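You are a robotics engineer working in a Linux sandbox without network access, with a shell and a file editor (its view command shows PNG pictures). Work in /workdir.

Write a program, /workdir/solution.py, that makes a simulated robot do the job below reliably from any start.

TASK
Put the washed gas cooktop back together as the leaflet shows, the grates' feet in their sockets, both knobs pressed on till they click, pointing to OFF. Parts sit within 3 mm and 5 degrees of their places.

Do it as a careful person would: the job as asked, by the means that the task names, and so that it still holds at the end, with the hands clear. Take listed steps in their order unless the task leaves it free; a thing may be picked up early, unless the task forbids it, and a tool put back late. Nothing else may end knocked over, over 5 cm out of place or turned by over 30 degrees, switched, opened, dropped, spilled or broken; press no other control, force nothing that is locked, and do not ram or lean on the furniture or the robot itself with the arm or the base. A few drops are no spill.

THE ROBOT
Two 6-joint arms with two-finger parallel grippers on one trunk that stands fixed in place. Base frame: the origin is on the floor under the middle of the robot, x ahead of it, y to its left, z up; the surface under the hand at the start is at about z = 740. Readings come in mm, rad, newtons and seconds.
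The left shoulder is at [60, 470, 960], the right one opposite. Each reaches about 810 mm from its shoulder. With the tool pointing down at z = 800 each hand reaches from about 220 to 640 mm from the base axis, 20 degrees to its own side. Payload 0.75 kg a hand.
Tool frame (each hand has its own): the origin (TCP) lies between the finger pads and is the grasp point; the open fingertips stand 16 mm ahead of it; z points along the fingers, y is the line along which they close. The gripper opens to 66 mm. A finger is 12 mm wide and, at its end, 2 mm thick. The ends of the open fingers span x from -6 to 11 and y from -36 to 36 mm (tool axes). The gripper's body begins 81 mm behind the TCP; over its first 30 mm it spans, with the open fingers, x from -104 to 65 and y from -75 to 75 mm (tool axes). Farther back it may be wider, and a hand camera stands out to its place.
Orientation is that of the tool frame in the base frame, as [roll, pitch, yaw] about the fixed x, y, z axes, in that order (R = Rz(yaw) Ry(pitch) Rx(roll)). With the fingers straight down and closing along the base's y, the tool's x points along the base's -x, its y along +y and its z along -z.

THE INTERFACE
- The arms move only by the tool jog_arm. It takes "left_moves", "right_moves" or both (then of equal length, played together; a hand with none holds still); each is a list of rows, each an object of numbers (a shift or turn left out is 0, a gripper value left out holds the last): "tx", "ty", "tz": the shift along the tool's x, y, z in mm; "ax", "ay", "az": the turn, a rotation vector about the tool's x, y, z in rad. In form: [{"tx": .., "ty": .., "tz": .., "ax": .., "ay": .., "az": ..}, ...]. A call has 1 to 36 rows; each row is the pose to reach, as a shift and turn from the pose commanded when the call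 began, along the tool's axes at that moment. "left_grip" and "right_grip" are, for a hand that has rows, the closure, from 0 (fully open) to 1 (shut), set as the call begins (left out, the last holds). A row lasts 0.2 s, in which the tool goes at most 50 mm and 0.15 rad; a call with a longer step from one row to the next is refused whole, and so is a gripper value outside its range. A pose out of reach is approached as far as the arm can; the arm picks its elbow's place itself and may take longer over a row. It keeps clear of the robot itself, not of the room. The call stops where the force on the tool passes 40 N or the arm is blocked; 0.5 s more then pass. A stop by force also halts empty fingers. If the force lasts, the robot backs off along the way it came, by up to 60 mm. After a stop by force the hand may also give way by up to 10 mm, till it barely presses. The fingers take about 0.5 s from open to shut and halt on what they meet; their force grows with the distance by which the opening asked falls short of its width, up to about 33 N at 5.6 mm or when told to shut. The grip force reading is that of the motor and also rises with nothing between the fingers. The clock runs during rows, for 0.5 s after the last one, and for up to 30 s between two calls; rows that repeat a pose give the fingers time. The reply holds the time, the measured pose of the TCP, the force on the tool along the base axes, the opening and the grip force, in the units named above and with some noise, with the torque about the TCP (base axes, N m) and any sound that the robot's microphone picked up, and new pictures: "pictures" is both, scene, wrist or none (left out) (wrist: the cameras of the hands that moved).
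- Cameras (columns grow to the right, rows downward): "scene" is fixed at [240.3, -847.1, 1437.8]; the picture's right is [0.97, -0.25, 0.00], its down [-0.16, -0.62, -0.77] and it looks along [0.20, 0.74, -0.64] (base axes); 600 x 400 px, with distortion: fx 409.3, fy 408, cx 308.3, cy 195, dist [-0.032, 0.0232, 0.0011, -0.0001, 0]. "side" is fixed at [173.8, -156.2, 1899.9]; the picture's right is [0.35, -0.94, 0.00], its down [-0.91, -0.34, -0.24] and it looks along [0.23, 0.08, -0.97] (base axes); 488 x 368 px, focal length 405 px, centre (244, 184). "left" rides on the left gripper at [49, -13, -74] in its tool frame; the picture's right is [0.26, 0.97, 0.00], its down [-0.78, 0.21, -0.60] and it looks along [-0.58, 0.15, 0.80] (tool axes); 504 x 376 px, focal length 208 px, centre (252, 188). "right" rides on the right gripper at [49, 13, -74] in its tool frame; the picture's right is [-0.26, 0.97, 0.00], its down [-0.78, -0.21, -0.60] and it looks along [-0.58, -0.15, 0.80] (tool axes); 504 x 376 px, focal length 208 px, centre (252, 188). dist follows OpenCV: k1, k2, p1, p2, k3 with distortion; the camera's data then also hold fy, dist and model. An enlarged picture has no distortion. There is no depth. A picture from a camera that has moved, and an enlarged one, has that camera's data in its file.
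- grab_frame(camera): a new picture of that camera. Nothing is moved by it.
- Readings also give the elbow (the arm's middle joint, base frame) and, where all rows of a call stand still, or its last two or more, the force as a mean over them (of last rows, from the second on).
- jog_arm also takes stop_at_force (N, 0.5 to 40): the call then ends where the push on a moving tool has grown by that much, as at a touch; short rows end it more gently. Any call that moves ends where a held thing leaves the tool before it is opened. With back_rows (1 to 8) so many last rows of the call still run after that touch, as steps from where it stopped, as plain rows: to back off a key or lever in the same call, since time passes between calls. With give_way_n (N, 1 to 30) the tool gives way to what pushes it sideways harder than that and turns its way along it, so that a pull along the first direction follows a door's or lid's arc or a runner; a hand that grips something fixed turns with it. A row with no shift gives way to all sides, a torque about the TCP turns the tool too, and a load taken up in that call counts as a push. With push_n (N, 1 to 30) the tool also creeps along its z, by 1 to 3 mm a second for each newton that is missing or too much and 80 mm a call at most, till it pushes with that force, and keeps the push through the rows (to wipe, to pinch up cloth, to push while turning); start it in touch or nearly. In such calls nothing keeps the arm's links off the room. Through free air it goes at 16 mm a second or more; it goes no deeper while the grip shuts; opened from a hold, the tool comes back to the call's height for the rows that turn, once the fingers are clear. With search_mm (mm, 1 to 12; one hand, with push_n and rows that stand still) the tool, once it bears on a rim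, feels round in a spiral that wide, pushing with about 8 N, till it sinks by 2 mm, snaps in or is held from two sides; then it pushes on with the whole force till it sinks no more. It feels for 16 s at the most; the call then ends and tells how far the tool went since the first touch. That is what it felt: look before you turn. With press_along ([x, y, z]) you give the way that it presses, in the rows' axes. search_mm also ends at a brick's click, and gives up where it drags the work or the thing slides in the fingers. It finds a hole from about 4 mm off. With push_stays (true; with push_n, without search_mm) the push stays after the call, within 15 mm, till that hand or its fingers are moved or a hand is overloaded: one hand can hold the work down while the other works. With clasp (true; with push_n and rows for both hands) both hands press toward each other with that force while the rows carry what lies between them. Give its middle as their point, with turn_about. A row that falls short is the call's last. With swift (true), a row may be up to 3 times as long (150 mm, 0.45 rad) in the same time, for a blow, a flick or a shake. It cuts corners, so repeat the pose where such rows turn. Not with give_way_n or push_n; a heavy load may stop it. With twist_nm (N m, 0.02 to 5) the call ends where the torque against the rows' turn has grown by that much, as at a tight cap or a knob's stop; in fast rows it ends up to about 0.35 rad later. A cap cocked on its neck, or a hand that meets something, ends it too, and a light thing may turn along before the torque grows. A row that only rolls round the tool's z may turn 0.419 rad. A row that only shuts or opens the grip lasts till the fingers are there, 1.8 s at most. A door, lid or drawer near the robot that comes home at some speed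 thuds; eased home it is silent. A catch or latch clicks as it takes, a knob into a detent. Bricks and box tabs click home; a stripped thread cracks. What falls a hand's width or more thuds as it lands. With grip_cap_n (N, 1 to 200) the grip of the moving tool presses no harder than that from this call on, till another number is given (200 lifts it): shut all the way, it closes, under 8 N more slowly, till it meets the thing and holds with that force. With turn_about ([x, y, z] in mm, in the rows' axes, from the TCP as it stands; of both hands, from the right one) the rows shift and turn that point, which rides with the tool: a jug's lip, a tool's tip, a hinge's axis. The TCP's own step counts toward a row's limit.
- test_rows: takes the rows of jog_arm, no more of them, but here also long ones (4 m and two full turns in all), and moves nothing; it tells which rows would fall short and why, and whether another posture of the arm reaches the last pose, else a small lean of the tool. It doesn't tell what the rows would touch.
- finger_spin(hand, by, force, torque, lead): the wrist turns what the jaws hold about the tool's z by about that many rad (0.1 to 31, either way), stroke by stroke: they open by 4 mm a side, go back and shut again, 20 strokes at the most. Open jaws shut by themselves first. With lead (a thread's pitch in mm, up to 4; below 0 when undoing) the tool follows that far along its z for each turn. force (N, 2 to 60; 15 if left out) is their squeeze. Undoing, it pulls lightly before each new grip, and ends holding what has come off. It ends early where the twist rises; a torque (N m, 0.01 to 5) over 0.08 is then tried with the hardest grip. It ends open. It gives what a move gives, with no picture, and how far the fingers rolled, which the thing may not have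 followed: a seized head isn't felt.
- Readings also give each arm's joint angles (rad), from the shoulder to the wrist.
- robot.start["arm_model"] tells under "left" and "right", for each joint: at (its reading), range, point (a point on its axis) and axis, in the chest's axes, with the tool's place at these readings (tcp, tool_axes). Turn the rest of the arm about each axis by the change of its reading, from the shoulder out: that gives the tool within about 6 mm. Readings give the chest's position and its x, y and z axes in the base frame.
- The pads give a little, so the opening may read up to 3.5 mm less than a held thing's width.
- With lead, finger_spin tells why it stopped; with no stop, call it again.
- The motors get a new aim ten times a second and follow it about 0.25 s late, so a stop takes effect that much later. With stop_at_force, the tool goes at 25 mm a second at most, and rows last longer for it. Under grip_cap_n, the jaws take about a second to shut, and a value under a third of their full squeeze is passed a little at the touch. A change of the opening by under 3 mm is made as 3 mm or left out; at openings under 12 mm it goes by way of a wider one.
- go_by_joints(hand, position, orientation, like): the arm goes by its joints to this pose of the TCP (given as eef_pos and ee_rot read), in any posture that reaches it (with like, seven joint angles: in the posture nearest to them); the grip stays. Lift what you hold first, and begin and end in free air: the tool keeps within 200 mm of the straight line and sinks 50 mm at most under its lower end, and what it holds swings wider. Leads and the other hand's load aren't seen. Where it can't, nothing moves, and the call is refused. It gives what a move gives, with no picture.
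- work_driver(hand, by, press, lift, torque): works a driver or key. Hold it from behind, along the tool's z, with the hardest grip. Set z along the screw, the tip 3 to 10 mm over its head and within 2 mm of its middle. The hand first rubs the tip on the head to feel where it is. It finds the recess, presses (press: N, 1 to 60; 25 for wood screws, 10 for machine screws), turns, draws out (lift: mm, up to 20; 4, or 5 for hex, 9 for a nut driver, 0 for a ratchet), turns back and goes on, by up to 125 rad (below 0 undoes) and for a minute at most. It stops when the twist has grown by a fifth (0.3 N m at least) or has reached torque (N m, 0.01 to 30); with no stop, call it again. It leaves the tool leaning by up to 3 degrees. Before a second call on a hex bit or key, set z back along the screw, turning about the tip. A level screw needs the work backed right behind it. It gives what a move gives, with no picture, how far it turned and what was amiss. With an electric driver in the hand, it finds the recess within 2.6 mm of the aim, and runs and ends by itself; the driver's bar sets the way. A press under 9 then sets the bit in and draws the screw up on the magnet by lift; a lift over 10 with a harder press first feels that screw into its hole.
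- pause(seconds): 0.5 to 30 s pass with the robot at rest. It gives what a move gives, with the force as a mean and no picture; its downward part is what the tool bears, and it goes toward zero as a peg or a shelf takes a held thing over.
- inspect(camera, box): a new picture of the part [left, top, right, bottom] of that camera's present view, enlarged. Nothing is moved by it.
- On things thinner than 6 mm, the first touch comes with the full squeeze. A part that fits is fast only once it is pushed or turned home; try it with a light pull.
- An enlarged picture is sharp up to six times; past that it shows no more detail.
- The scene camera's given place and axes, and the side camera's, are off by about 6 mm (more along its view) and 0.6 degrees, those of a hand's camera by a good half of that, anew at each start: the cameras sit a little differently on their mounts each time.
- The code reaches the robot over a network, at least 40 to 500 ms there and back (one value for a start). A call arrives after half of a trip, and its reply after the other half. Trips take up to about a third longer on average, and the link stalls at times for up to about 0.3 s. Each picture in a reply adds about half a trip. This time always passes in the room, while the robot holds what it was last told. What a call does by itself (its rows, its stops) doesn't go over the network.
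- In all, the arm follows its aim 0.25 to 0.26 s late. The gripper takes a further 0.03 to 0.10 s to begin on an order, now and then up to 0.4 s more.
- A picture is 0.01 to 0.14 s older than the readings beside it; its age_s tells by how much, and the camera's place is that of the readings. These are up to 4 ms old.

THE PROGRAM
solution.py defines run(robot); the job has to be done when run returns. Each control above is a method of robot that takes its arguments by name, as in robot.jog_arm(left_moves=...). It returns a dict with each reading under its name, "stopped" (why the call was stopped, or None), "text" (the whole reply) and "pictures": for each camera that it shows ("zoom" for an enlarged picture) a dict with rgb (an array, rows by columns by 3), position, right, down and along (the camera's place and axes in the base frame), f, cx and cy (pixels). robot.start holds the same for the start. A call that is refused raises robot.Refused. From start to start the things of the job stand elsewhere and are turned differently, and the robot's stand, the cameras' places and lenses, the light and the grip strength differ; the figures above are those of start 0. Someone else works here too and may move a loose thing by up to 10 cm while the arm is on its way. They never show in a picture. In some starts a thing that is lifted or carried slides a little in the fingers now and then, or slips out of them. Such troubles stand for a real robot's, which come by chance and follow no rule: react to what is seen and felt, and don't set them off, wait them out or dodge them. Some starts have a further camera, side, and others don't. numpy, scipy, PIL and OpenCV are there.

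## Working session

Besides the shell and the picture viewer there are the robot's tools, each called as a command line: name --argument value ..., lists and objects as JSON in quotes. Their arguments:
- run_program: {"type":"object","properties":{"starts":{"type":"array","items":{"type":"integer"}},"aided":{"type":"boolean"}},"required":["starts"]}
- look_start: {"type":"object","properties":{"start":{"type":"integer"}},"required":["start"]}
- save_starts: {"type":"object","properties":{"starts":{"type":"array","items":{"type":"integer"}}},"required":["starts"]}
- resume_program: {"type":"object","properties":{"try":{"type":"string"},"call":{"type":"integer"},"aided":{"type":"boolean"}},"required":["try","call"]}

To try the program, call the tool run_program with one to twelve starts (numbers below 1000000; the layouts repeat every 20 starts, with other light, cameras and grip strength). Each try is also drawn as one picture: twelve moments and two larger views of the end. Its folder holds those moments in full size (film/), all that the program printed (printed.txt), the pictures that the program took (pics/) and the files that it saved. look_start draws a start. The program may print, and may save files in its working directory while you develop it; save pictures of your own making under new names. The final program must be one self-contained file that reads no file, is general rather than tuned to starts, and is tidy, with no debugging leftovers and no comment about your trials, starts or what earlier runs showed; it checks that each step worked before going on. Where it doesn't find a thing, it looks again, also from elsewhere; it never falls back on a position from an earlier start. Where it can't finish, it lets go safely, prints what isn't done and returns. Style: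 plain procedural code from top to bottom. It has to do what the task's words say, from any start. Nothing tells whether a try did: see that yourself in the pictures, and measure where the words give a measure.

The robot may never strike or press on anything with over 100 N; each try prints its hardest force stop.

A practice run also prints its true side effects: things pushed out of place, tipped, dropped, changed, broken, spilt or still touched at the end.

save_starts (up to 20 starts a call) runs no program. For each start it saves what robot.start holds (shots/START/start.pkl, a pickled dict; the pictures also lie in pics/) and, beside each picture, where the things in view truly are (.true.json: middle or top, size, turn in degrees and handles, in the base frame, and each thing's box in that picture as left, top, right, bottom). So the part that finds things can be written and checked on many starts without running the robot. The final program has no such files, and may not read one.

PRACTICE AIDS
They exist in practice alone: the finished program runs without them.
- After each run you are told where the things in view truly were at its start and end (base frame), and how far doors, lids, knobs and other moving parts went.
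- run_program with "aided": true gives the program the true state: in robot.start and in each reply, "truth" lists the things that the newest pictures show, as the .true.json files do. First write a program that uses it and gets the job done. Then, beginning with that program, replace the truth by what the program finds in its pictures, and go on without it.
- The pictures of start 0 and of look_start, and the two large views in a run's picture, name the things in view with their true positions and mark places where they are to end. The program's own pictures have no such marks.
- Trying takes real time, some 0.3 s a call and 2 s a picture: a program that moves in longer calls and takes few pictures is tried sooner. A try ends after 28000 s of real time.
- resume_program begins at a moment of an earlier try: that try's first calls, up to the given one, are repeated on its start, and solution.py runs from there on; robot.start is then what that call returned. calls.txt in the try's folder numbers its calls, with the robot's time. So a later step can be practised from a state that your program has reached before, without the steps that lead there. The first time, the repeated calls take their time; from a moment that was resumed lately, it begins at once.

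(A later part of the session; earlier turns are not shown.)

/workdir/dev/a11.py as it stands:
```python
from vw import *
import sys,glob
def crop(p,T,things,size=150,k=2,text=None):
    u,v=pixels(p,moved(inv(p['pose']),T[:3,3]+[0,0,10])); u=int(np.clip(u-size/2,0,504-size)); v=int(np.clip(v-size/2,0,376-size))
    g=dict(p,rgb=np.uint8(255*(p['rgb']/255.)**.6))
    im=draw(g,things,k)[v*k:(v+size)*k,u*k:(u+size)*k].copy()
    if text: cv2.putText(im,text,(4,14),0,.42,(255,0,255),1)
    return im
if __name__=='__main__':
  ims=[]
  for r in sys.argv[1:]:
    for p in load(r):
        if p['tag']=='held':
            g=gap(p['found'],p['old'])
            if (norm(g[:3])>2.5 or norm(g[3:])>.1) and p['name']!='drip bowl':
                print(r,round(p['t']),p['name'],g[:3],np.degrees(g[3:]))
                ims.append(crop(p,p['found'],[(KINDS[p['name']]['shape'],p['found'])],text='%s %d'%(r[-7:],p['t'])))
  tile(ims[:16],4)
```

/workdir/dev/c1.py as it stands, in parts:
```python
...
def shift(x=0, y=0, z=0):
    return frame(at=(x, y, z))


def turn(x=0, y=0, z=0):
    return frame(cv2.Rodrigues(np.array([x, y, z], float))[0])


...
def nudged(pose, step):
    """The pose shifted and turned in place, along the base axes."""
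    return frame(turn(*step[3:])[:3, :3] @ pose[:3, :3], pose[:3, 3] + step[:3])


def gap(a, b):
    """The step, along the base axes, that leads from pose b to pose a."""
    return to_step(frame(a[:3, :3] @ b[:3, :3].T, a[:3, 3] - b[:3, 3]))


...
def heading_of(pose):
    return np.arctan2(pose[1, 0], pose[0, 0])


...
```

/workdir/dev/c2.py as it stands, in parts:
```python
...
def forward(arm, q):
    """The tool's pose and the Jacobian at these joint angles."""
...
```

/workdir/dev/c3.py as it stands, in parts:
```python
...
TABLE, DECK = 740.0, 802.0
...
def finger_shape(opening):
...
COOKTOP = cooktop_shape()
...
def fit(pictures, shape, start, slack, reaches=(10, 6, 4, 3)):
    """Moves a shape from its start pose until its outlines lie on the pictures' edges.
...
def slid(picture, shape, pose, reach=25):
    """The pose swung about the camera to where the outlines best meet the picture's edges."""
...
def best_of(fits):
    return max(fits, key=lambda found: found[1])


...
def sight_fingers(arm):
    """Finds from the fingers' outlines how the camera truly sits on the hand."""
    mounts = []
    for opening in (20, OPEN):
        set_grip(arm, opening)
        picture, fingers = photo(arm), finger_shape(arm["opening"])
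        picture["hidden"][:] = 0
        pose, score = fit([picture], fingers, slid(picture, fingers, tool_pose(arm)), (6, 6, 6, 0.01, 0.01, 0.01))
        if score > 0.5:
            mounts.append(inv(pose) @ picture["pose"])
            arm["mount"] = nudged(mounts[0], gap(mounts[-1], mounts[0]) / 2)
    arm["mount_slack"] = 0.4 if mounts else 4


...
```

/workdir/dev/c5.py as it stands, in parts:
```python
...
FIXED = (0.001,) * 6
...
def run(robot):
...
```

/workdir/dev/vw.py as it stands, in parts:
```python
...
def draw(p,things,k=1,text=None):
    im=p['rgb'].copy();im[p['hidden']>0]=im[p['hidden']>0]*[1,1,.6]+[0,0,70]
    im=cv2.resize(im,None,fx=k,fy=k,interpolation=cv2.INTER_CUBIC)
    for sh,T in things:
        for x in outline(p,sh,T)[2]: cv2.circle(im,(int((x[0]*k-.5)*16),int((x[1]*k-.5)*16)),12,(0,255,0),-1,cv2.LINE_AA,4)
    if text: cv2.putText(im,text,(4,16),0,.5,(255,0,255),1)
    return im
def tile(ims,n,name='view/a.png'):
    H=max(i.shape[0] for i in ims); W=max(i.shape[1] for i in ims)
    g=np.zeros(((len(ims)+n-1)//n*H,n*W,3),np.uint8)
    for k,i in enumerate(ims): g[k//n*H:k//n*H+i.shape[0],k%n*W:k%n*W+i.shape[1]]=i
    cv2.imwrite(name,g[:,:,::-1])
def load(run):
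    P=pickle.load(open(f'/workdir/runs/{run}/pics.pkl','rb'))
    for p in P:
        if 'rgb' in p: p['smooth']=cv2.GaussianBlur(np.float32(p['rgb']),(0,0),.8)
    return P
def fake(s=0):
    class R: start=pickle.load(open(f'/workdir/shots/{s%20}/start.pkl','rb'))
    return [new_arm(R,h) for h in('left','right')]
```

```bash
cd /workdir && ls runs | tail -15 && head -c 9000 runs/019_start38/trace.txt; cat dev/vw.py; cat dev/a12.py; cat dev/tr.sh
```

```text
014_start9
015_start0
016_start0
017_start0
017_start1
017_start9
018_start0
018_start10
018_start19
018_start2
018_start5
018_start9
019_start10
019_start22
019_start38
calibrated 12 [-0.6  0.2 -0.4  3.1  1.4 -1.9] [ 0.4  0.1 -0.3  0.2 -1.1 -4.9] [544.1  40.3] -90.17 4.5
    seen drip bowl 740.0 0.94 0.75 [369.2 357.5 741. ] -7.32
      rgb 78.43 69.48 54.59
    seen drip bowl 740.0 0.92 0.69 [ 417.2 -298.2  749.1] -14.38
      rgb 106.76 93.49 74.68
    seen large burner head 740.0 1.0 1.0 [343.3 -68.9 738.5] -2.33
      rgb 116.09 76.63 16.09
    seen small burner head 740.0 1.0 1.0 [308.2 231.1 739.8] -2.85
      rgb 96.46 61.29 11.01
    seen small burner head 802.0 1.0 1.0 [562.6 141.2 802.8] -11.04
      rgb 110.94 101.35 85.57
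    seen large burner cap 740.0 1.0 1.0 [359.4 148.8 738.7] -1.55
      rgb 29.05 25.52 20.96
    seen large burner cap 802.0 0.77 1.0 [577.3 137.3 800.5] -14.79
    seen small burner cap 740.0 1.0 1.0 [363.   26.5 739. ] -1.83
      rgb 30.83 27.39 23.25
    seen small burner cap 740.0 0.9 1.0 [349.4 -75.3 738.1] 1.55
      rgb 90.74 53.07 6.85
    seen pan grate 740.0 1.0 0.87 [723.1 371.3 739.6] 86.56
      rgb 44.07 33.28 19.22
    seen burner knob 740.0 0.95 1.0 [570.9 345.3 746.3] -115.99
      rgb 78.08 23.09 15.48
    seen burner knob 802.0 0.73 1.0 [581.3 143.6 796.5] 84.45
    seen drip bowl 740.0 0.8 0.94 [366.5 362.1 741.1] 1.33
    seen drip bowl 740.0 0.81 0.93 [366.8 362.2 740.8] 10.69
      rgb 93.7 83.82 67.94
    seen pan grate 740.0 1.0 0.98 [720.9 373.3 737.9] 86.33
      rgb 52.42 37.46 23.27
    seen pan grate 740.0 1.0 0.99 [724.5 373.1 734.9] 86.44
      rgb 50.11 35.49 21.73
    seen burner knob 740.0 0.87 1.0 [571.  351.7 743.9] -111.42
      rgb 101.16 32.63 22.25
    seen pan grate 740.0 1.0 1.0 [721.5 372.2 737.9] 86.41
      rgb 34.94 25.89 16.75
    seen burner knob 740.0 1.0 1.0 [575.8 350.7 739.1] -110.03
      rgb 95.53 21.08 13.54
    seen drip bowl 740.0 0.66 1.0 [873.6 648.8 738.2] 6.9
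    seen drip bowl 740.0 0.61 1.0 [873.9 650.8 737.5] 10.36
    seen pan grate 740.0 1.0 0.44 [719.7 373.7 737.2] 86.42
      rgb 28.17 21.24 12.45
    seen burner knob 740.0 0.97 1.0 [572.8 353.6 741.3] -109.88
      rgb 112.18 43.46 30.62
    seen drip bowl 740.0 0.86 0.52 [ 420.7 -310.3  741. ] 2.25
      rgb 93.68 91.16 76.98
    seen drip bowl 740.0 0.85 0.51 [ 417.8 -308.2  745.8] -6.71
      rgb 93.57 91.81 77.43
    seen pan grate 740.0 0.99 0.73 [ 665.2 -366.2  732.9] 60.42
      rgb 76.4 62.79 37.75
    seen pan grate 740.0 0.99 0.74 [ 665.2 -366.2  732.4] 60.32
      rgb 76.71 65.22 39.98
    seen burner knob 740.0 0.81 1.0 [ 397.4 -449.9  743.5] 26.72
      rgb 100.78 45.2 36.83
    seen burner knob 802.0 0.71 1.0 [584.7 -61.3 793. ] 26.48
    seen drip bowl 740.0 0.77 0.78 [ 419.3 -314.4  742.7] 0.75
    seen pan grate 740.0 0.99 0.98 [ 657.1 -362.6  737.4] 60.82
      rgb 56.75 48.18 33.41
    seen pan grate 740.0 0.99 0.98 [ 658.8 -362.   735.4] 61.0
      rgb 52.83 44.82 31.02
    seen drip bowl 740.0 0.77 0.65 [367.3 360.5 734.4] 6.63
    seen drip bowl 740.0 0.8 0.58 [369.2 355.5 745.6] -15.28
    seen drip bowl 740.0 0.78 0.89 [370.7 356.9 740.2] -1.46
    seen drip bowl 740.0 0.87 0.75 [ 421.9 -305.8  741.8] 9.91
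      rgb 98.27 79.01 62.97
    seen drip bowl 740.0 0.94 0.75 [ 422.5 -309.6  738.8] 11.83
      rgb 101.47 87.54 68.39
    seen drip bowl 740.0 0.7 1.0 [ 422.2 -310.6  739. ] 2.88
    seen drip bowl 740.0 0.77 0.47 [ 422.2 -310.1  739.8] 1.59
    seen drip bowl 740.0 0.92 0.6 [371.1 337.6 751.2] -21.38
    seen drip bowl 740.0 0.92 0.75 [369.5 357.6 740.4] 2.91
      rgb 85.96 76.02 59.59
    seen drip bowl 740.0 0.95 0.68 [ 424.2 -310.8  738. ] 0.96
      rgb 116.79 103.73 82.68
    seen drip bowl 740.0 0.93 0.69 [ 416.6 -297.6  749.7] 14.44
      rgb 112.58 99.59 80.06
    seen drip bowl 740.0 0.79 0.94 [366.8 361.5 741.7] 10.38
    seen drip bowl 740.0 0.76 0.93 [367.  361.6 742. ] -6.82
    seen drip bowl 740.0 0.67 1.0 [861.2 648.1 746.2] 6.0
    seen drip bowl 740.0 0.72 1.0 [928.2 649.4 762.8] 11.54
    seen drip bowl 740.0 0.91 0.54 [ 413.3 -303.3  753.8] 10.37
    seen drip bowl 740.0 0.86 0.52 [ 421.1 -310.2  742.7] -0.09
      rgb 96.0 93.53 78.93
    seen drip bowl 740.0 0.8 0.76 [ 419.8 -314.1  742.7] 10.07
      rgb 82.12 79.88 66.33
    seen drip bowl 740.0 0.63 1.0 [ 673.7 -407.2  741.5] 4.56
    seen drip bowl 740.0 0.86 0.64 [368.5 358.6 731.4] -18.87
      rgb 97.2 86.96 71.1
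    seen drip bowl 740.0 0.78 0.57 [369.2 355.3 745.7] -31.16
    seen drip bowl 740.0 0.75 0.88 [371.4 356.7 739.4] -5.28
    seen drip bowl 740.0 0.93 0.75 [ 422.2 -309.5  739.2] 7.63
      rgb 89.98 72.54 55.28
    seen drip bowl 740.0 0.94 0.74 [ 422.6 -310.9  737.6] 2.17
      rgb 90.63 74.23 55.3
    seen drip bowl 740.0 0.73 1.0 [ 422.3 -310.5  739.6] -3.26
    seen drip bowl 740.0 0.77 0.48 [ 421.2 -310.2  741. ] -2.5
    seen drip bowl 740.0 0.92 0.61 [371.4 340.  749.3] -21.0
      rgb 94.26 90.71 76.92
drip bowl left left 0.51 6.0 (-61.7, 0, 2.5) True t 331.8
    look 0.46 [-1.4 11.9 -5.9] [1.8 1.4 0.1]
    look 0.46 [-1.9  8.6 -5.4] [0.8 1.  0. ]
TROUBLE the drip bowl is not where it was 348.7
    seen drip bowl 740.0 0.75 0.94 [368.5 358.2 739.5] -1.52
    seen drip bowl 740.0 0.74 0.9 [370.6 360.1 735.4] -6.34
    seen drip bowl 740.0 0.78 0.93 [370.2 357.8 737.2] 21.52
    seen drip bowl 740.0 0.95 0.84 [370.4 358.5 739.7] 3.97
      rgb 84.78 75.47 58.43
    seen drip bowl 740.0 0.95 0.66 [ 416.7 -297.6  749.3] 10.48
      rgb 112.95 101.09 81.21
    seen drip bowl 740.0 0.79 0.89 [366.4 361.9 742.9] -4.63
    seen drip bowl 740.0 0.8 0.52 [ 420.8 -310.6  739.7] -13.7
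    seen drip bowl 740.0 0.75 0.53 [ 423.3 -313.6  733.8] 3.29
    seen drip bowl 740.0 0.83 0.77 [ 420.  -314.4  743.7] -5.45
      rgb 100.35 97.51 82.24
    seen drip bowl 740.0 0.76 0.64 [364.3 365.6 741.2] 5.66
    seen drip bowl 740.0 0.77 0.58 [369.4 355.3 745.7] -21.29
    seen drip bowl 740.0 0.76 1.0 [371.5 356.7 739.5] 6.4
    seen drip bowl 740.0 0.79 1.0 [372.1 357.2 738.5] -4.97
    seen drip bowl 740.0 0.92 0.84 [ 422.  -308.4  739.8] -6.33
      rgb 84.21 73.13 55.91
    seen drip bowl 740.0 0.94 0.87 [ 422.3 -309.5  739.1] 37.14
      rgb 87.6 75.38 60.44
    seen drip bowl 740.0 0.73 1.0 [ 422.4 -310.7  739.4] 17.88
    seen drip bowl 740.0 0.79 0.47 [ 422.7 -310.2  739.5] -11.72
    seen drip bowl 740.0 0.89 0.61 [371.  338.4 750.6] -18.16
import sys;sys.path.insert(0,'/workdir')
import solution as S,pickle,numpy as np,cv2
from solution import *
def draw(p,things,k=1,text=None):
    im=p['rgb'].copy();im[p['hidden']>0]=im[p['hidden']>0]*[1,1,.6]+[0,0,70]
    im=cv2.resize(im,None,fx=k,fy=k,interpolation=cv2.INTER_CUBIC)
    for sh,T in things:
        for x in outline(p,sh,T)[2]: cv2.circle(im,(int((x[0]*k-.5)*16),int((x[1]*k-.5)*16)),12,(0,255,0),-1,cv2.LINE_AA,4)
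    if text: cv2.putText(im,text,(4,16),0,.5,(255,0,255),1)
    return im
def tile(ims,n,name='view/a.png'):
    H=max(i.shape[0] for i in ims); W=max(i.shape[1] for i in ims)
    g=np.zeros(((len(ims)+n-1)//n*H,n*W,3),np.uint8)
    for k,i in enumerate(ims): g[k//n*H:k//n*H+i.shape[0],k%n*W:k%n*W+i.shape[1]]=i
    cv2.imwrite(name,g[:,:,::-1])
def load(run):
    P=pickle.load(open(f'/workdir/runs/{run}/pics.pkl','rb'))
    for p in P:
        if 'rgb' in p: p['smooth']=cv2.GaussianBlur(np.float32(p['rgb']),(0,0),.8)
    return P
def fake(s=0):
    class R: start=pickle.load(open(f'/workdir/shots/{s%20}/start.pkl','rb'))
    return [new_arm(R,h) for h in('left','right')]
from a11 import *
P=load('019_start38');sh=KINDS['drip bowl']['shape']
ims=[]
for p in P:
    if p['tag']=='look': ims.append(crop(p,p['found'],[(sh,p['found'])],200,2,'look'));ims.append(crop(p,p['found'],[],200,2))
sv=[p for p in P if p['tag']=='survey']
for p in sv[:14]:
    for c in((371,353),(419,-314)):
        T=shift(*c,740)
        if len(outline(p,sh,T)[0])>120 and len(ims)<12: ims.append(crop(p,T,[(sh[2:3],T)],130,3,'%d'%p['t']))
tile(ims,4)
# tr.sh RUN before after : context of troubles
grep -v -e rgb -e " top " runs/$1/trace.txt | grep -B${2:-6} -A${3:-3} -e TROUBLE | cut -c1-170
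```

```bash
cd /workdir && for r in runs/01[5-9]*; do echo $r $(grep calibrated $r/trace.txt); done; ls shots; cat dev/a7.py
```

```text
runs/015_start0
runs/016_start0
runs/017_start0 calibrated 12 [-0.3 0.1 -0.2 2.2 0.6 2.3] [-0.1 -0.2 0.1 1.2 -0.8 1.8] [502.5 1. ] -89.38 2.05
runs/017_start1 calibrated 12 [-0. -0.1 -0.1 1.2 0.5 2.9] [ 0.4 -0.1 -0.2 0.4 -0.9 -2.7] [542.1 152.1] -89.47 2.53
runs/017_start9 calibrated 12 [ 0.2 -0.3 -0. 0.1 1.6 0.4] [ 0.3 -0.4 0.3 0.2 -0.3 2.8] [554.7 20. ] -87.23 2.32
runs/018_start0 calibrated 12 [-0.3 -0. -0. 2.1 0.5 2.3] [-0.1 -0.2 -0. 1.3 -0.8 1.7] [502.6 1.4] -89.35 2.18
runs/018_start10 calibrated 12 [-0.3 -0. -0.2 0.3 -0.7 2.4] [-1.4 -0.5 0.2 2.9 0.3 1.1] [537.7 -49.3] -87.62 1.76
runs/018_start19 calibrated 12 [ 1.2 -0.8 0.4 -3.7 0.3 -3. ] [ 0.2 0.4 -0.8 -1. 1.3 1.9] [589.4 11.7] -91.35 4.17
runs/018_start2 calibrated 12 [ 1. -0.2 -0.4 -2.2 0.9 -1. ] [-0.1 -0.1 0.1 0.2 -0.5 -0.8] [530.6 -59.4] -93.54 2.66
runs/018_start5 calibrated 12 [-1. 0.7 -1.4 1.7 -0.6 0.4] [ 1.4 0.3 -0.5 -4.7 -0.2 4.7] [ 579.8 -105.4] -89.94 2.84
runs/018_start9 calibrated 12 [ 0.3 -0.2 -0. 0. 1.5 0.3] [ 0.2 -0. -0.3 0.2 -0.1 2.6] [555.8 21.1] -87.04 2.44
runs/019_start10 calibrated 12 [-0.3 0. -0.2 0.3 -0.7 2.4] [-1.5 -0.6 0.4 2.9 0.2 1.1] [537.5 -49.8] -87.64 1.8
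runs/019_start22 calibrated 12 [ 1.1 -0.4 -0.1 -2.4 0.9 -2.6] [-0.2 -0.1 0.3 0.3 -0.6 -0.8] [531.5 -58.4] -93.36 4.59
runs/019_start38 calibrated 12 [-0.6 0.2 -0.4 3.1 1.4 -1.9] [ 0.4 0.1 -0.3 0.2 -1.1 -4.9] [544.1 40.3] -90.17 4.5
0
1
10
11
12
13
14
15
16
17
18
19
2
3
4
5
6
7
8
9
from vw import *
import json,glob,time
def mk(s):
    T={}
    for f in glob.glob(f'/workdir/shots/{s}/pics/*.true.json'):
        d=json.load(open(f));d=d if isinstance(d,list) else d.get('things',d)
        for t in d: T[(t['name'],tuple(t['centre']))]=t
    T=list(T.values());c=[t for t in T if t['name']=='gas cooktop'][0]
    w=dict(arms=fake(s),cooktop=shift(*c['centre'][:2],DECK)@turn(z=np.radians(c['yaw']))@shift(y=-12))
    w['parts']=[new_part(n%z if '%' in n else n,sd) for n in ("drip bowl","%s burner head","%s burner cap","pan grate","burner knob") for z,sd in(('large','left'),('small','right'))]
    for p in w['parts']:
        c=sorted([t for t in T if t['name']==p['name']],key=lambda t:-t['centre'][1])
        c=[t for t in c if 'burner h' in p['name'] or 'cap' in p['name'] or (t['centre'][1]>w['cooktop'][1,3])==(p['side']=='left')]
        if c: p['pose']=shift(*c[0]['centre'][:2],TABLE)@turn(z=np.radians(c[0]['yaw']+90))
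    S.search=lambda *a:0;survey(w)
    return w
if __name__=='__main__':
  for s in range(20):
    w=mk(s);o=[];t=time.time()
    for p in w['parts']:
        if p['pose'] is None: o.append('    --   ');continue
        q=plan_route(w,p)
        if p['name']=='pan grate': o.append('(d%.0f)'%norm(draw_for(q['arm'],p,q['start'],q['tool'],obstacles(w,p,p['pose']))[1][:2,3]))
        o.append('%s%5.0f/%2.0f'%(q['arm']['name'][0] if q['seat'] else q['arm']['name'][0].upper(),q['cost'],np.degrees(q['lean'])) if 'arm' in q else '   inf   ')
        if not q['seat']: o[-1]+=str(q['end'][:3,3].round().astype(int))
        p['pose']=w['cooktop']@p['place']
    print('%2d'%s,w['cooktop'][:2,3].round(),' '.join(o),round(time.time()-t))grep: runs/015_start0/trace.txt: No such file or directory
grep: runs/016_start0/trace.txt: No such file or directory
```

```bash
cd /workdir && cat dev/a11.py | head -20; cat > dev/a14.py <<'EOF'
from vw import *
import sys
np.set_printoptions(precision=1,suppress=True,linewidth=200)
def cal(run,show=True):
    P=load(run); s=int(run.split('start')[1]); arms=fake(s)
    C=[p for p in P if p['tag']=='cal' and p['found'] is not None]
    sights=[(p['hand'],p['q'],inv(p['pose'])@p['found']) for p in C]
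    for p in C: arms[p['hand']]['mount']=p['mount']; arms[p['hand']]['mount_slack']=.4
    pose=C[-1]['found']
    def errors(x):
        cooktop, out = shift(x[24], x[25], DECK) @ turn(z=x[26]), []
        for index, q, seen in sights:
            arm, own = arms[index], x[12 * index:12 * index + 12]
            camera = forward(arm, q + own[:6])[0] @ nudged(arm["mount"], own[6:])
            out.append(gap(cooktop @ inv(seen), camera) / np.repeat([0.4, 0.0013], 3))
        slacks = [np.r_[[0.04] * 6, [arm["mount_slack"]] * 3, [0.005] * 3] for arm in arms]
        return np.r_[np.ravel(out), x[:24] / np.ravel(slacks)]
    x = least_squares(errors, np.r_[np.zeros(24), pose[:2, 3], heading_of(pose)], x_scale="jac").x
    x = least_squares(errors, x, x_scale="jac", loss="soft_l1", f_scale=2).x
    e=errors(x)
    T=[p for p in P if p['tag']=='truth'][0]['truth']; c=[t for t in T if t['name']=='gas cooktop']
    if c:
        c=c[0]; tp=shift(*c['centre'][:2],DECK)@turn(z=np.radians(c['yaw']))@shift(y=-12)
        print(run,'truth',tp[:2,3],c['yaw'],'found',x[24:26],np.degrees(x[26]))
    if show:
        for p,r in zip(C,e[:-24].reshape(-1,6)): print(p['hand'],r[:3]*.4,np.degrees(r[3:]*.0013), np.degrees(p['q']), 1000*(p['q']-p['aim']), round(fit([p],COOKTOP,p['found'],FIXED,(3,))[1],2))
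        print(e[-24:].reshape(2,12))
    return P
if __name__=='__main__':
    for r in sys.argv[1:]: cal(r)
EOF
python3 dev/a14.py 019_start38 019_start22 018_start19 019_start10
```

```text
from vw import *
import sys,glob
def crop(p,T,things,size=150,k=2,text=None):
    u,v=pixels(p,moved(inv(p['pose']),T[:3,3]+[0,0,10])); u=int(np.clip(u-size/2,0,504-size)); v=int(np.clip(v-size/2,0,376-size))
    g=dict(p,rgb=np.uint8(255*(p['rgb']/255.)**.6))
    im=draw(g,things,k)[v*k:(v+size)*k,u*k:(u+size)*k].copy()
    if text: cv2.putText(im,text,(4,14),0,.42,(255,0,255),1)
    return im
if __name__=='__main__':
  ims=[]
  for r in sys.argv[1:]:
    for p in load(r):
        if p['tag']=='held':
            g=gap(p['found'],p['old'])
            if (norm(g[:3])>2.5 or norm(g[3:])>.1) and p['name']!='drip bowl':
                print(r,round(p['t']),p['name'],g[:3],np.degrees(g[3:]))
                ims.append(crop(p,p['found'],[(KINDS[p['name']]['shape'],p['found'])],text='%s %d'%(r[-7:],p['t'])))
  tile(ims[:16],4)
019_start38 truth [543.  35.] -90.0 found [544.2  40.1] -90.17855947712482
0 [ 0.9 -1.4  1.3] [-0.   0.2 -0.1] [-44.9  36.2  49.5   0.1  94.2  -9.9] [ 1.7  5.9 15.6  1.6 -6.5  1.1] 0.99
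0 [ 0.2 -1.5  0.1] [-0. -0. -0.] [-43.9  42.9  57.    3.4  76.2 -44.3] [ 1.   5.8  0.9 -3.4  3.2  7.2] 0.99
0 [0.1 0.9 0.3] [ 0. -0.  0.] [-39.8  40.6  62.2  -3.2  73.6  41. ] [-1.8 19.2  3.4  3.2 -2.6 -3. ] 0.98
0 [-0.3  0.3 -0.2] [-0.  -0.1  0. ] [-38.7  44.4  63.8   1.7  46.5  -4.3] [-1.9  3.2  5.2 -6.   1.5  5.6] 0.94
0 [-0.   0.  -0.3] [ 0. -0. -0.] [-46.2  52.4  42.3   0.5  70.2  -1.7] [ 4.4  5.1 19.5  1.7 -8.5 -1.5] 0.97
0 [-1.1  0.1 -0.4] [ 0. -0.  0.] [-46.1  24.7  90.8  11.8  46.8 -32.8] [ 0.  11.2  1.7 -1.5 -0.1  2.4] 0.93
1 [0.2 2.3 1.6] [-0.1  0.2 -0.1] [45.  36.2 49.6  0.  94.3 10.1] [ 0.2  5.2 15.2  0.6 -3.5  2. ] 0.92
1 [-0.7  0.4 -0.4] [ 0.1 -0.1  0.1] [44.1 42.8 57.1 -3.3 76.3 44.3] [ 2.4  5.2  0.4  4.1  6.6 -7.8] 0.98
1 [ 0.5 -0.3 -0.4] [ 0.1 -0.  -0. ] [ 39.9  40.4  62.1   3.3  73.7 -41.1] [ 3.4 15.  -0.5 -0.8 -0.   0.3] 0.94
1 [-0.  -0.2  0.1] [-0.  0. -0.] [38.7 44.5 63.4 -1.9 46.7  4.6] [ 1.8  4.8 -1.7  3.9  4.9 -1.7] 0.98
1 [ 1.3 -0.  -0.1] [-0.   0.1  0. ] [46.4 51.4 41.8 -0.6 71.   1.9] [-1.3 19.4  9.2 -3.   5.4  4.9] 0.92
1 [-2.  -0.2  0.5] [-0.1 -0.1  0. ] [ 46.2  24.   90.9 -11.7  47.   32.9] [ 2.4 -0.3  3.   4.5  3.1 -0.7] 0.86
[[ -0.3   0.1  -0.2   1.4   0.6  -0.8   3.9  -4.1 -10.9  -2.2  -0.9   0.8]
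 [  0.2   0.   -0.1   0.1  -0.5  -2.2   1.4  -0.4  -2.4  -1.6  -0.2   0.2]]
019_start22 truth [529.  -59.4] -93.0 found [531.4 -58.4] -93.36293791013149
0 [ 0.  -0.3 -0.1] [-0.  -0.2  0. ] [-44.9  36.5  48.8  -0.1  94.6  -9.8] [ 1.9 11.4  3.2 -1.1  1.4  4.2] 0.95
0 [ 1.6 -0.9  0.4] [ 0.   0.2 -0. ] [-44.1  43.   56.9   3.6  76.2 -44.5] [-2.   7.7 -1.7 -0.4  3.2  4.5] 0.97
0 [0.2 1.1 0.6] [ 0. -0.  0.] [-39.8  40.9  62.3  -3.2  73.5  40.8] [-2.4 23.3  3.9  2.5 -2.9 -6.1] 0.94
0 [-0.9  0.3 -1.4] [-0.2 -0.1 -0. ] [-38.6  44.8  63.2   2.3  46.7  -4.7] [-0.4  9.4 -5.6  3.1  5.  -0.9] 0.92
0 [ 0.2 -0.1 -0.4] [-0.   0.1  0. ] [-46.5  52.8  41.6   0.6  70.7  -1.9] [ 0.4 11.4  5.8  2.9 -0.3 -6.1] 0.96
0 [-0.7 -0.1  1.1] [ 0.1  0.  -0.1] [-46.2  24.8  90.8  11.8  46.7 -32.7] [-1.2 12.3  1.5 -2.4 -1.2  3.8] 0.84
1 [-0.   1.3  0.6] [-0.   0.1  0.1] [45.1 36.5 48.8 -0.  94.6 10. ] [ 1.  10.1  2.9 -0.3  1.7  0.5] 0.98
1 [0.  0.5 0.1] [ 0.1 -0.  -0. ] [44.1 43.  56.9 -3.5 76.2 44.2] [ 2.4  8.3 -3.3  2.1  4.  -9.7] 0.97
1 [ 0.4 -0.1  0.3] [-0.  0. -0.] [ 39.8  40.7  61.9   3.4  73.8 -41.3] [ 2.1 20.6 -2.5 -0.   1.8 -2.8] 0.98
1 [ 0.3 -0.7  0.1] [ 0.1  0.  -0. ] [38.7 44.5 63.4 -1.8 46.9  4.1] [ 1.9  5.3 -2.7  4.9  7.8 -8.9] 0.97
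1 [-0.3  0.  -0.7] [-0.1 -0.1  0. ] [46.4 52.6 41.7 -0.5 70.7  1.7] [-1.7  8.1  7.7 -2.2 -0.6  2.4] 0.95
1 [-0.4 -0.6 -0.3] [-0.  -0.1 -0. ] [ 46.3  24.3  90.9 -11.7  46.6  32.8] [ 3.3  5.   1.5  4.  -2.6 -3.1] 0.91
[[  0.5  -0.2  -0.   -1.    0.4  -1.1   3.7  -5.4 -12.   -2.4   0.7   0.7]
 [ -0.1  -0.1   0.1   0.1  -0.3  -0.3   1.3  -0.1  -1.3  -0.4   0.3   0.2]]
018_start19 truth [589.   12.2] -91.0 found [589.4  11.7] -91.35099962557395
0 [ 0.2 -2.9  2.4] [0.2 0.1 0.1] [-44.8  36.5  49.1   0.1  94.4  -9.6] [ 3.4  9.6  8.4  1.6 -2.8  6.9] 0.8
0 [ 0.7 -0.7  0.1] [-0.   0.1  0. ] [-43.9  43.   56.4   3.4  76.5 -44.3] [  1.8   8.5 -10.1  -2.3   9.7   7.5] 0.86
0 [ 0.3  0.8 -0.3] [-0.1 -0.1 -0.1] [-39.7  40.6  62.1  -3.3  73.6  41.2] [-0.3 19.   1.   1.6 -2.3  0.7] 0.8
0 [-0.2  1.1  0. ] [-0.1  0.  -0.1] [-38.7  44.7  63.    2.1  47.1  -4.6] [-1.7  7.7 -7.8 -0.1 11.3  1.7] 0.9
0 [-0.1  0.2  0. ] [0.  0.1 0.1] [-46.4  52.3  42.1   0.5  70.6  -1.6] [ 0.9  3.4 15.9  1.7 -2.7 -0.5] 0.85
0 [-2.1 -0.3 -0.3] [ 0.  -0.5 -0.1] [-46.   24.8  90.5  11.9  47.1 -32.8] [ 1.4 12.9 -3.5  0.5  5.5  2.1] 0.7
1 [0.  0.6 0.2] [-0. -0. -0.] [45.  36.5 48.7 -0.1 94.7 10.2] [ 0.8 10.1  1.6 -2.1  2.3  4.2] 0.98
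1 [0.3 0.1 0.4] [ 0.   0.1 -0. ] [44.2 43.  56.3 -3.6 76.8 44.9] [  3.9   8.9 -12.7  -0.8  13.6   1.9] 0.99
1 [0.2 0.1 0. ] [-0.  0.  0.] [ 39.8  40.8  61.7   3.2  74.  -41. ] [ 1.3 21.3 -7.  -2.5  4.8  2.9] 0.94
1 [-0.2 -0.3  0. ] [ 0. -0.  0.] [38.8 44.8 63.2 -2.4 46.6  5. ] [ 4.8 10.1 -3.9 -5.4  3.9  5.8] 0.99
1 [ 0.2 -0.4 -0.2] [ 0. -0.  0.] [46.5 51.4 41.9 -0.5 70.7  1.7] [-0.5 19.5 11.6 -1.8 -0.7  1.9] 0.97
1 [-0.5  0.1 -0.2] [-0. -0.  0.] [ 46.4  24.8  90.5 -12.   46.9  33.2] [ 4.8 12.7 -4.5 -1.7  2.7  5. ] 0.96
[[  0.5  -0.3   0.2  -1.6   0.1  -1.3   6.   -2.5 -11.1   0.4   1.7   0.5]
 [  0.1   0.2  -0.3  -0.5   0.6   0.8   0.4   0.3  -1.3  -0.7   1.1  -0. ]]
019_start10 truth [535.  -47.6] -87.0 found [537.5 -49.8] -87.64155841539514
0 [ 0.3 -0.7  0.4] [-0.   0.1 -0. ] [-44.8  36.1  49.8  -0.1  94.2  -9.6] [ 4.4  3.6 19.7 -2.3 -5.8  6.8] 0.92
0 [ 0.2 -0.1  0.2] [-0.1 -0.  -0. ] [-43.9  42.7  56.6   3.4  76.3 -44.3] [ 0.8 33.3 -7.1 -3.   5.6  7.8] 0.98
0 [ 0.3  0.2 -0. ] [ 0.  -0.   0.1] [-39.6  41.   61.7  -3.3  73.9  41.2] [ 1.3 25.6 -6.8  0.4  3.5  0.4] 0.96
0 [ 0.3  0.  -0. ] [-0.1  0.1  0. ] [-38.5  45.   62.8   1.7  47.   -4.2] [  0.6  12.5 -11.4  -6.3  10.4   7.5] 0.94
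0 [-0.9 -0.  -1.1] [ 0.  -0.2 -0. ] [-46.3  51.6  41.3   0.3  71.1  -1.5] [ 3.7 23.9  2.  -2.6  6.9  0.8] 0.98
0 [-0.5  0.8  0.6] [ 0.1 -0.   0. ] [-46.1  25.   90.9  11.5  46.9 -32.5] [ 0.3 16.4  1.9 -6.8  1.   7.8] 0.95
1 [0.3 0.9 1.5] [-0.2  0.  -0.1] [45.3 36.5 49.1  0.  94.4 10.4] [ 4.6 11.2  8.7  0.1 -2.   6.7] 0.95
1 [0.3 0.2 0.5] [-0.   0.1  0. ] [44.  42.1 56.9 -3.4 76.3 44.5] [ 1.1 23.3 -1.9  3.1  5.  -3.6] 0.98
1 [ 0.2 -0.4 -0.2] [ 0. -0.  0.] [ 39.7  40.7  62.    3.5  74.  -41.2] [ 0.8 20.8 -1.8  1.5  4.6 -1.5] 0.95
1 [-0.1 -0.3 -0.5] [0.1 0.1 0.1] [38.4 44.8 62.5 -1.4 47.3  3.9] [ -3.   10.6 -16.6  11.6  15.6 -13.6] 0.95
1 [-0.2 -0.3 -0.3] [ 0. -0.  0.] [46.2 53.1 40.7 -0.4 71.4  1.5] [-4.3 16.3 -9.7  0.5 12.  -0.6] 0.96
1 [-0.6 -0.   0.1] [ 0.1 -0.1  0. ] [ 46.3  24.8  90.2 -11.7  47.3  32.8] [ 2.8 13.1 -8.8  4.   9.7 -2.4] 0.94
[[-0.1  0.  -0.1  0.1 -0.3  1.   0.4 -0.  -1.5  0.7  0.9  0.1]
 [-0.6 -0.2  0.2  1.3  0.1  0.5  2.5  0.5 -2.5 -0.6 -0.1  0. ]]
```

```bash
cd /workdir && cat > dev/a15.py <<'EOF'
from vw import *
import sys
np.set_printoptions(precision=2,suppress=True,linewidth=200)
ims=[]
for run in sys.argv[1:]:
    P=load(run); s=int(run.split('start')[1]); arms=fake(s)
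    for h in (0,1):
        C=[p for p in P if p['tag']=='cal' and p['hand']==h]
        print(run,h,'used',gap(C[0]['mount'],arms[h]['told_mount'])[:3],np.degrees(gap(C[0]['mount'],arms[h]['told_mount'])[3:]))
        for i,p in enumerate(C):
            p=dict(p,pose=arms[h]['told_mount'],hidden=p['hidden']*0); F=finger_shape(65.9)
            pose,score=fit([p],F,slid(p,F,np.eye(4)),(6,6,6,.01,.01,.01))
            g=gap(inv(pose)@p['pose'],arms[h]['told_mount']);print('   ',round(score,2),g[:3],np.degrees(g[3:]))
            if i==0: ims.append(draw(p,[(F,arms[h]['told_mount']@inv(C[0]['mount']))],2)[280:,100:900])
tile(ims,2)
EOF
python3 dev/a15.py 019_start38 019_start22 019_start10
```

```text
019_start38 0 used [ 1.57 -0.1  -0.86] [0.74 0.19 1.64]
    0.95 [ 3.43 -3.13 -7.98] [0.55 0.48 0.66]
    0.51 [-2.22 -4.04  4.73] [1.96 1.48 0.13]
    0.92 [ 2.22  0.34 -0.98] [ 0.59 -0.07  1.49]
    0.66 [-2.18 -4.91  4.98] [ 1.57  1.3  -0.18]
    0.92 [ 2.11  0.42 -1.14] [0.62 0.07 1.53]
    0.75 [-0.6  -1.52  0.96] [1.39 0.21 2.62]
019_start38 1 used [-1.8  -3.67  7.88] [0.41 0.3  0.72]
    0.94 [-0.93 -3.33  6.03] [0.64 0.28 0.56]
    0.57 [ 1.22 -3.46 -2.39] [2.09 1.07 0.39]
    0.98 [-0.74 -4.07  5.89] [0.18 0.18 0.31]
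    0.68 [ 0.58 -0.39  0.94] [0.59 0.26 1.34]
    0.99 [-0.89 -3.86  5.92] [0.31 0.31 0.38]
    0.5 [-0.36 -1.43  1.39] [2.67 1.22 1.03]
019_start22 0 used [-3.46 -0.19  4.88] [ 0.38 -0.24  1.48]
    0.94 [-1.38 -3.84 -1.89] [-0.11 -0.3   0.3 ]
    0.92 [-1.21 -3.61 -1.85] [ 0.02 -0.42  0.37]
    0.98 [-1.42 -4.   -1.74] [-0.11 -0.3   0.2 ]
    0.96 [-1.27 -3.72 -1.93] [ 0.01 -0.36  0.3 ]
    0.95 [-1.36 -3.97 -1.71] [-0.14 -0.35  0.25]
    0.9 [-1.31 -3.8  -1.76] [-0.1  -0.37  0.33]
019_start22 1 used [-1.12 -1.57  1.16] [ 0.27 -0.17  0.36]
    0.97 [-0.26 -1.22 -0.86] [ 0.37 -0.17  0.32]
    0.99 [-0.18 -1.45 -0.82] [ 0.27 -0.23  0.24]
    0.97 [-0.19 -1.33 -0.83] [ 0.28 -0.23  0.3 ]
    0.94 [-0.21 -1.25 -0.77] [ 0.35 -0.23  0.31]
    0.97 [-0.28 -1.28 -0.88] [ 0.33 -0.15  0.3 ]
    1.0 [-0.22 -1.35 -0.77] [ 0.31 -0.21  0.27]
019_start10 0 used [-3.22  3.02  4.61] [-0.08 -0.41 -0.29]
    0.92 [-2.33  2.46  2.63] [-0.29 -0.43 -0.34]
    0.97 [-2.35  2.72  2.5 ] [-0.14 -0.39 -0.25]
    0.99 [-2.37  2.51  2.73] [-0.21 -0.43 -0.35]
    0.99 [-2.33  2.54  2.72] [-0.19 -0.48 -0.33]
    0.96 [-2.27  2.63  2.75] [-0.15 -0.52 -0.28]
    0.96 [-2.32  2.61  2.59] [-0.2  -0.44 -0.29]
019_start10 1 used [ 0.47  0.58 -1.17] [-0.02  0.29  0.  ]
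    0.97 [ 1.39  0.88 -3.44] [-0.03  0.29  0.02]
    0.96 [ 1.46  0.81 -3.53] [-0.09  0.23  0.01]
    1.0 [ 1.39  0.93 -3.49] [-0.02  0.28  0.05]
    0.92 [ 1.42  0.91 -3.66] [-0.02  0.27  0.01]
    0.96 [ 1.41  0.98 -3.62] [0.02 0.28 0.05]
    0.94 [ 1.52  0.81 -3.4 ] [-0.06  0.17 -0.01]
```

View /workdir/view/a.png

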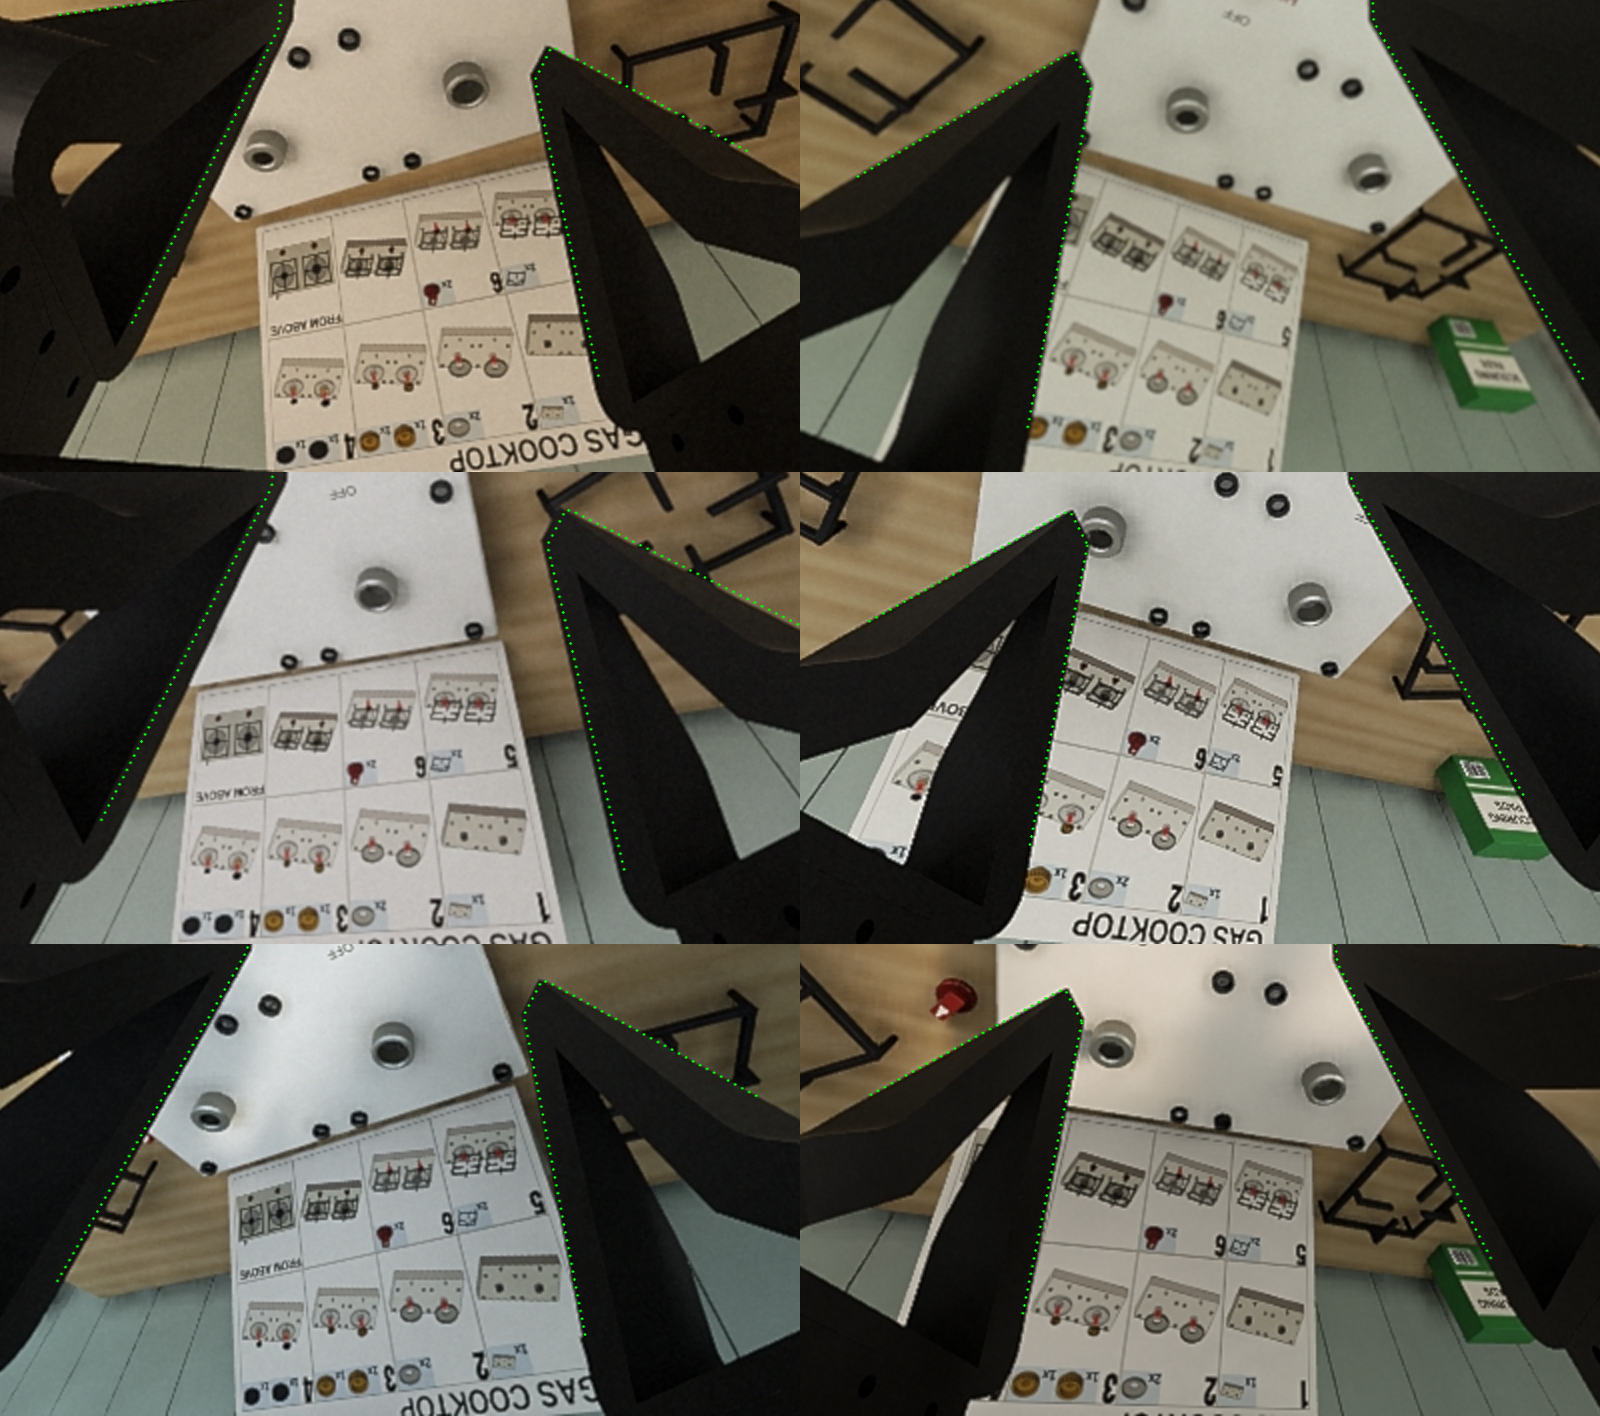

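```bash
cd /workdir && cat > dev/a16.py <<'EOF'
from vw import *
import sys,glob,os
np.set_printoptions(precision=2,suppress=True,linewidth=200)
def finger_mount(arm,C):
    p=dict(C[0],pose=arm['told_mount'],hidden=C[0]['hidden']*0,smooth=np.max([c['smooth'] for c in C],0))
    p['smooth']=np.maximum(p['smooth'],0.35*np.percentile(p['smooth'],90))
    F=finger_shape(65.9); ray=-arm['told_mount'][:3,3]
    fits=[fit([p],F,slid(p,F,shift(*k*ray)),(6,6,6,.01,.01,.01),(5,4,3,3)) for k in np.linspace(-.12,.12,7)]
    pose,score=best_of(fits)
    return inv(pose)@p['pose'],score,[round(f[1],2) for f in fits]
def solve(arms,sights,pose,slack):
    def errors(x):
        cooktop, out = shift(x[24], x[25], DECK) @ turn(z=x[26]), []
        for index, q, seen in sights:
            arm, own = arms[index], x[12 * index:12 * index + 12]
            camera = forward(arm, q + own[:6])[0] @ nudged(arm["mount"], own[6:])
            out.append(gap(cooktop @ inv(seen), camera) / np.repeat([0.4, 0.0013], 3))
        slacks = [np.r_[[0.04] * 6, [slack] * 3, [0.005] * 3] for arm in arms]
        return np.r_[np.ravel(out), x[:24] / np.ravel(slacks)]
    x = least_squares(errors, np.r_[np.zeros(24), pose[:2, 3], heading_of(pose)], x_scale="jac").x
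    x = least_squares(errors, x, x_scale="jac", loss="soft_l1", f_scale=2).x
    return x,np.sqrt(np.mean(errors(x)**2))
if __name__=='__main__':
  D=[]
  for run in sorted(os.listdir('runs')):
    if run<'017': continue
    P=load(run); s=int(run.split('start')[1]); arms=fake(s)
    C=[p for p in P if p['tag']=='cal' and p['found'] is not None]
    sights=[(p['hand'],p['q'],inv(p['pose'])@p['found']) for p in C]
    o=[]
    for h in (0,1):
        arms[h]['mount'],sc,al=finger_mount(arms[h],[p for p in C if p['hand']==h]); o+=[round(sc,2)]
    x,r=solve(arms,sights,C[-1]['found'],5)
    T=[p for p in P if p['tag']=='truth'][0]['truth']; c=[t for t in T if t['name']=='gas cooktop'][0]
    tp=shift(*c['centre'][:2],DECK)@turn(z=np.radians(c['yaw']))@shift(y=-12)
    x2,r2=solve(arms,sights,C[-1]['found'],.4)
    print(run,o,x[6:9],x[18:21],round(r,2),x[24:26]-tp[:2,3],'|',round(r2,2),x2[24:26]-tp[:2,3])
    D+=[x[6:9]*[1,1,1],x[18:21]*[1,-1,1]]
  print(np.mean(D,0),np.std(D,0))
EOF
python3 dev/a16.py
```

```text
017_start0 [np.float64(1.0), np.float64(1.0)] [-0.7  -0.03 -1.44] [0.2  0.53 0.43] 0.89 [2.37 2.83] | 0.92 [2.21 3.65]
017_start1 [np.float64(1.0), np.float64(1.0)] [ 0.03 -0.01  2.01] [ 0.09 -0.15  0.12] 2.19 [-0.31  2.81] | 2.22 [-0.11  2.44]
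017_start9 [np.float64(1.0), np.float64(1.0)] [ 0.04 -0.64 -0.67] [ 0.65 -0.45  0.59] 0.85 [-2.66  3.34] | 0.88 [-2.37  3.89]
018_start0 [np.float64(1.0), np.float64(1.0)] [-0.83 -0.08 -1.92] [0.09 0.63 0.75] 1.01 [2.42 3.3 ] | 1.06 [2.22 4.12]
018_start10 [np.float64(1.0), np.float64(1.0)] [-0.34 -0.1   1.  ] [0.61 0.58 0.77] 0.82 [ 2.51 -2.08] | 0.85 [ 2.88 -1.75]
018_start19 [np.float64(1.0), np.float64(1.0)] [ 0.68  0.42 -0.25] [-0.17 -0.08  0.25] 1.34 [0.   0.26] | 1.35 [ 0.17 -0.08]
018_start2 [np.float64(1.0), np.float64(1.0)] [-0.07 -0.89  0.43] [-0.34 -0.8  -0.99] 1.92 [1.57 0.05] | 1.94 [ 1.31 -0.53]
018_start5 [np.float64(1.0), np.float64(1.0)] [-2.54  1.01 -0.73] [ 0.09 -0.09  1.  ] 1.32 [ 6.13 -5.64] | 1.42 [ 5.66 -4.51]
018_start9 [np.float64(1.0), np.float64(1.0)] [-0.16 -0.48 -1.66] [ 0.55 -0.18  0.03] 0.89 [-1.63  3.96] | 0.93 [-1.56  4.74]
019_start10 [np.float64(1.0), np.float64(1.0)] [-0.64  0.02  0.78] [0.68 0.76 0.72] 0.88 [ 2.38 -2.73] | 0.92 [ 2.71 -2.18]
019_start22 [np.float64(1.0), np.float64(1.0)] [-0.36 -1.18 -0.47] [ 0.24 -0.06  1.07] 0.95 [1.77 1.07] | 0.99 [1.96 1.61]
019_start38 [np.float64(1.0), np.float64(1.0)] [-0.37 -0.7  -0.49] [ 0.31 -0.72 -0.84] 1.17 [0.13 5.55] | 1.2 [0.01 5.85]
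[-0.09 -0.11  0.02] [0.66 0.55 0.96]
```

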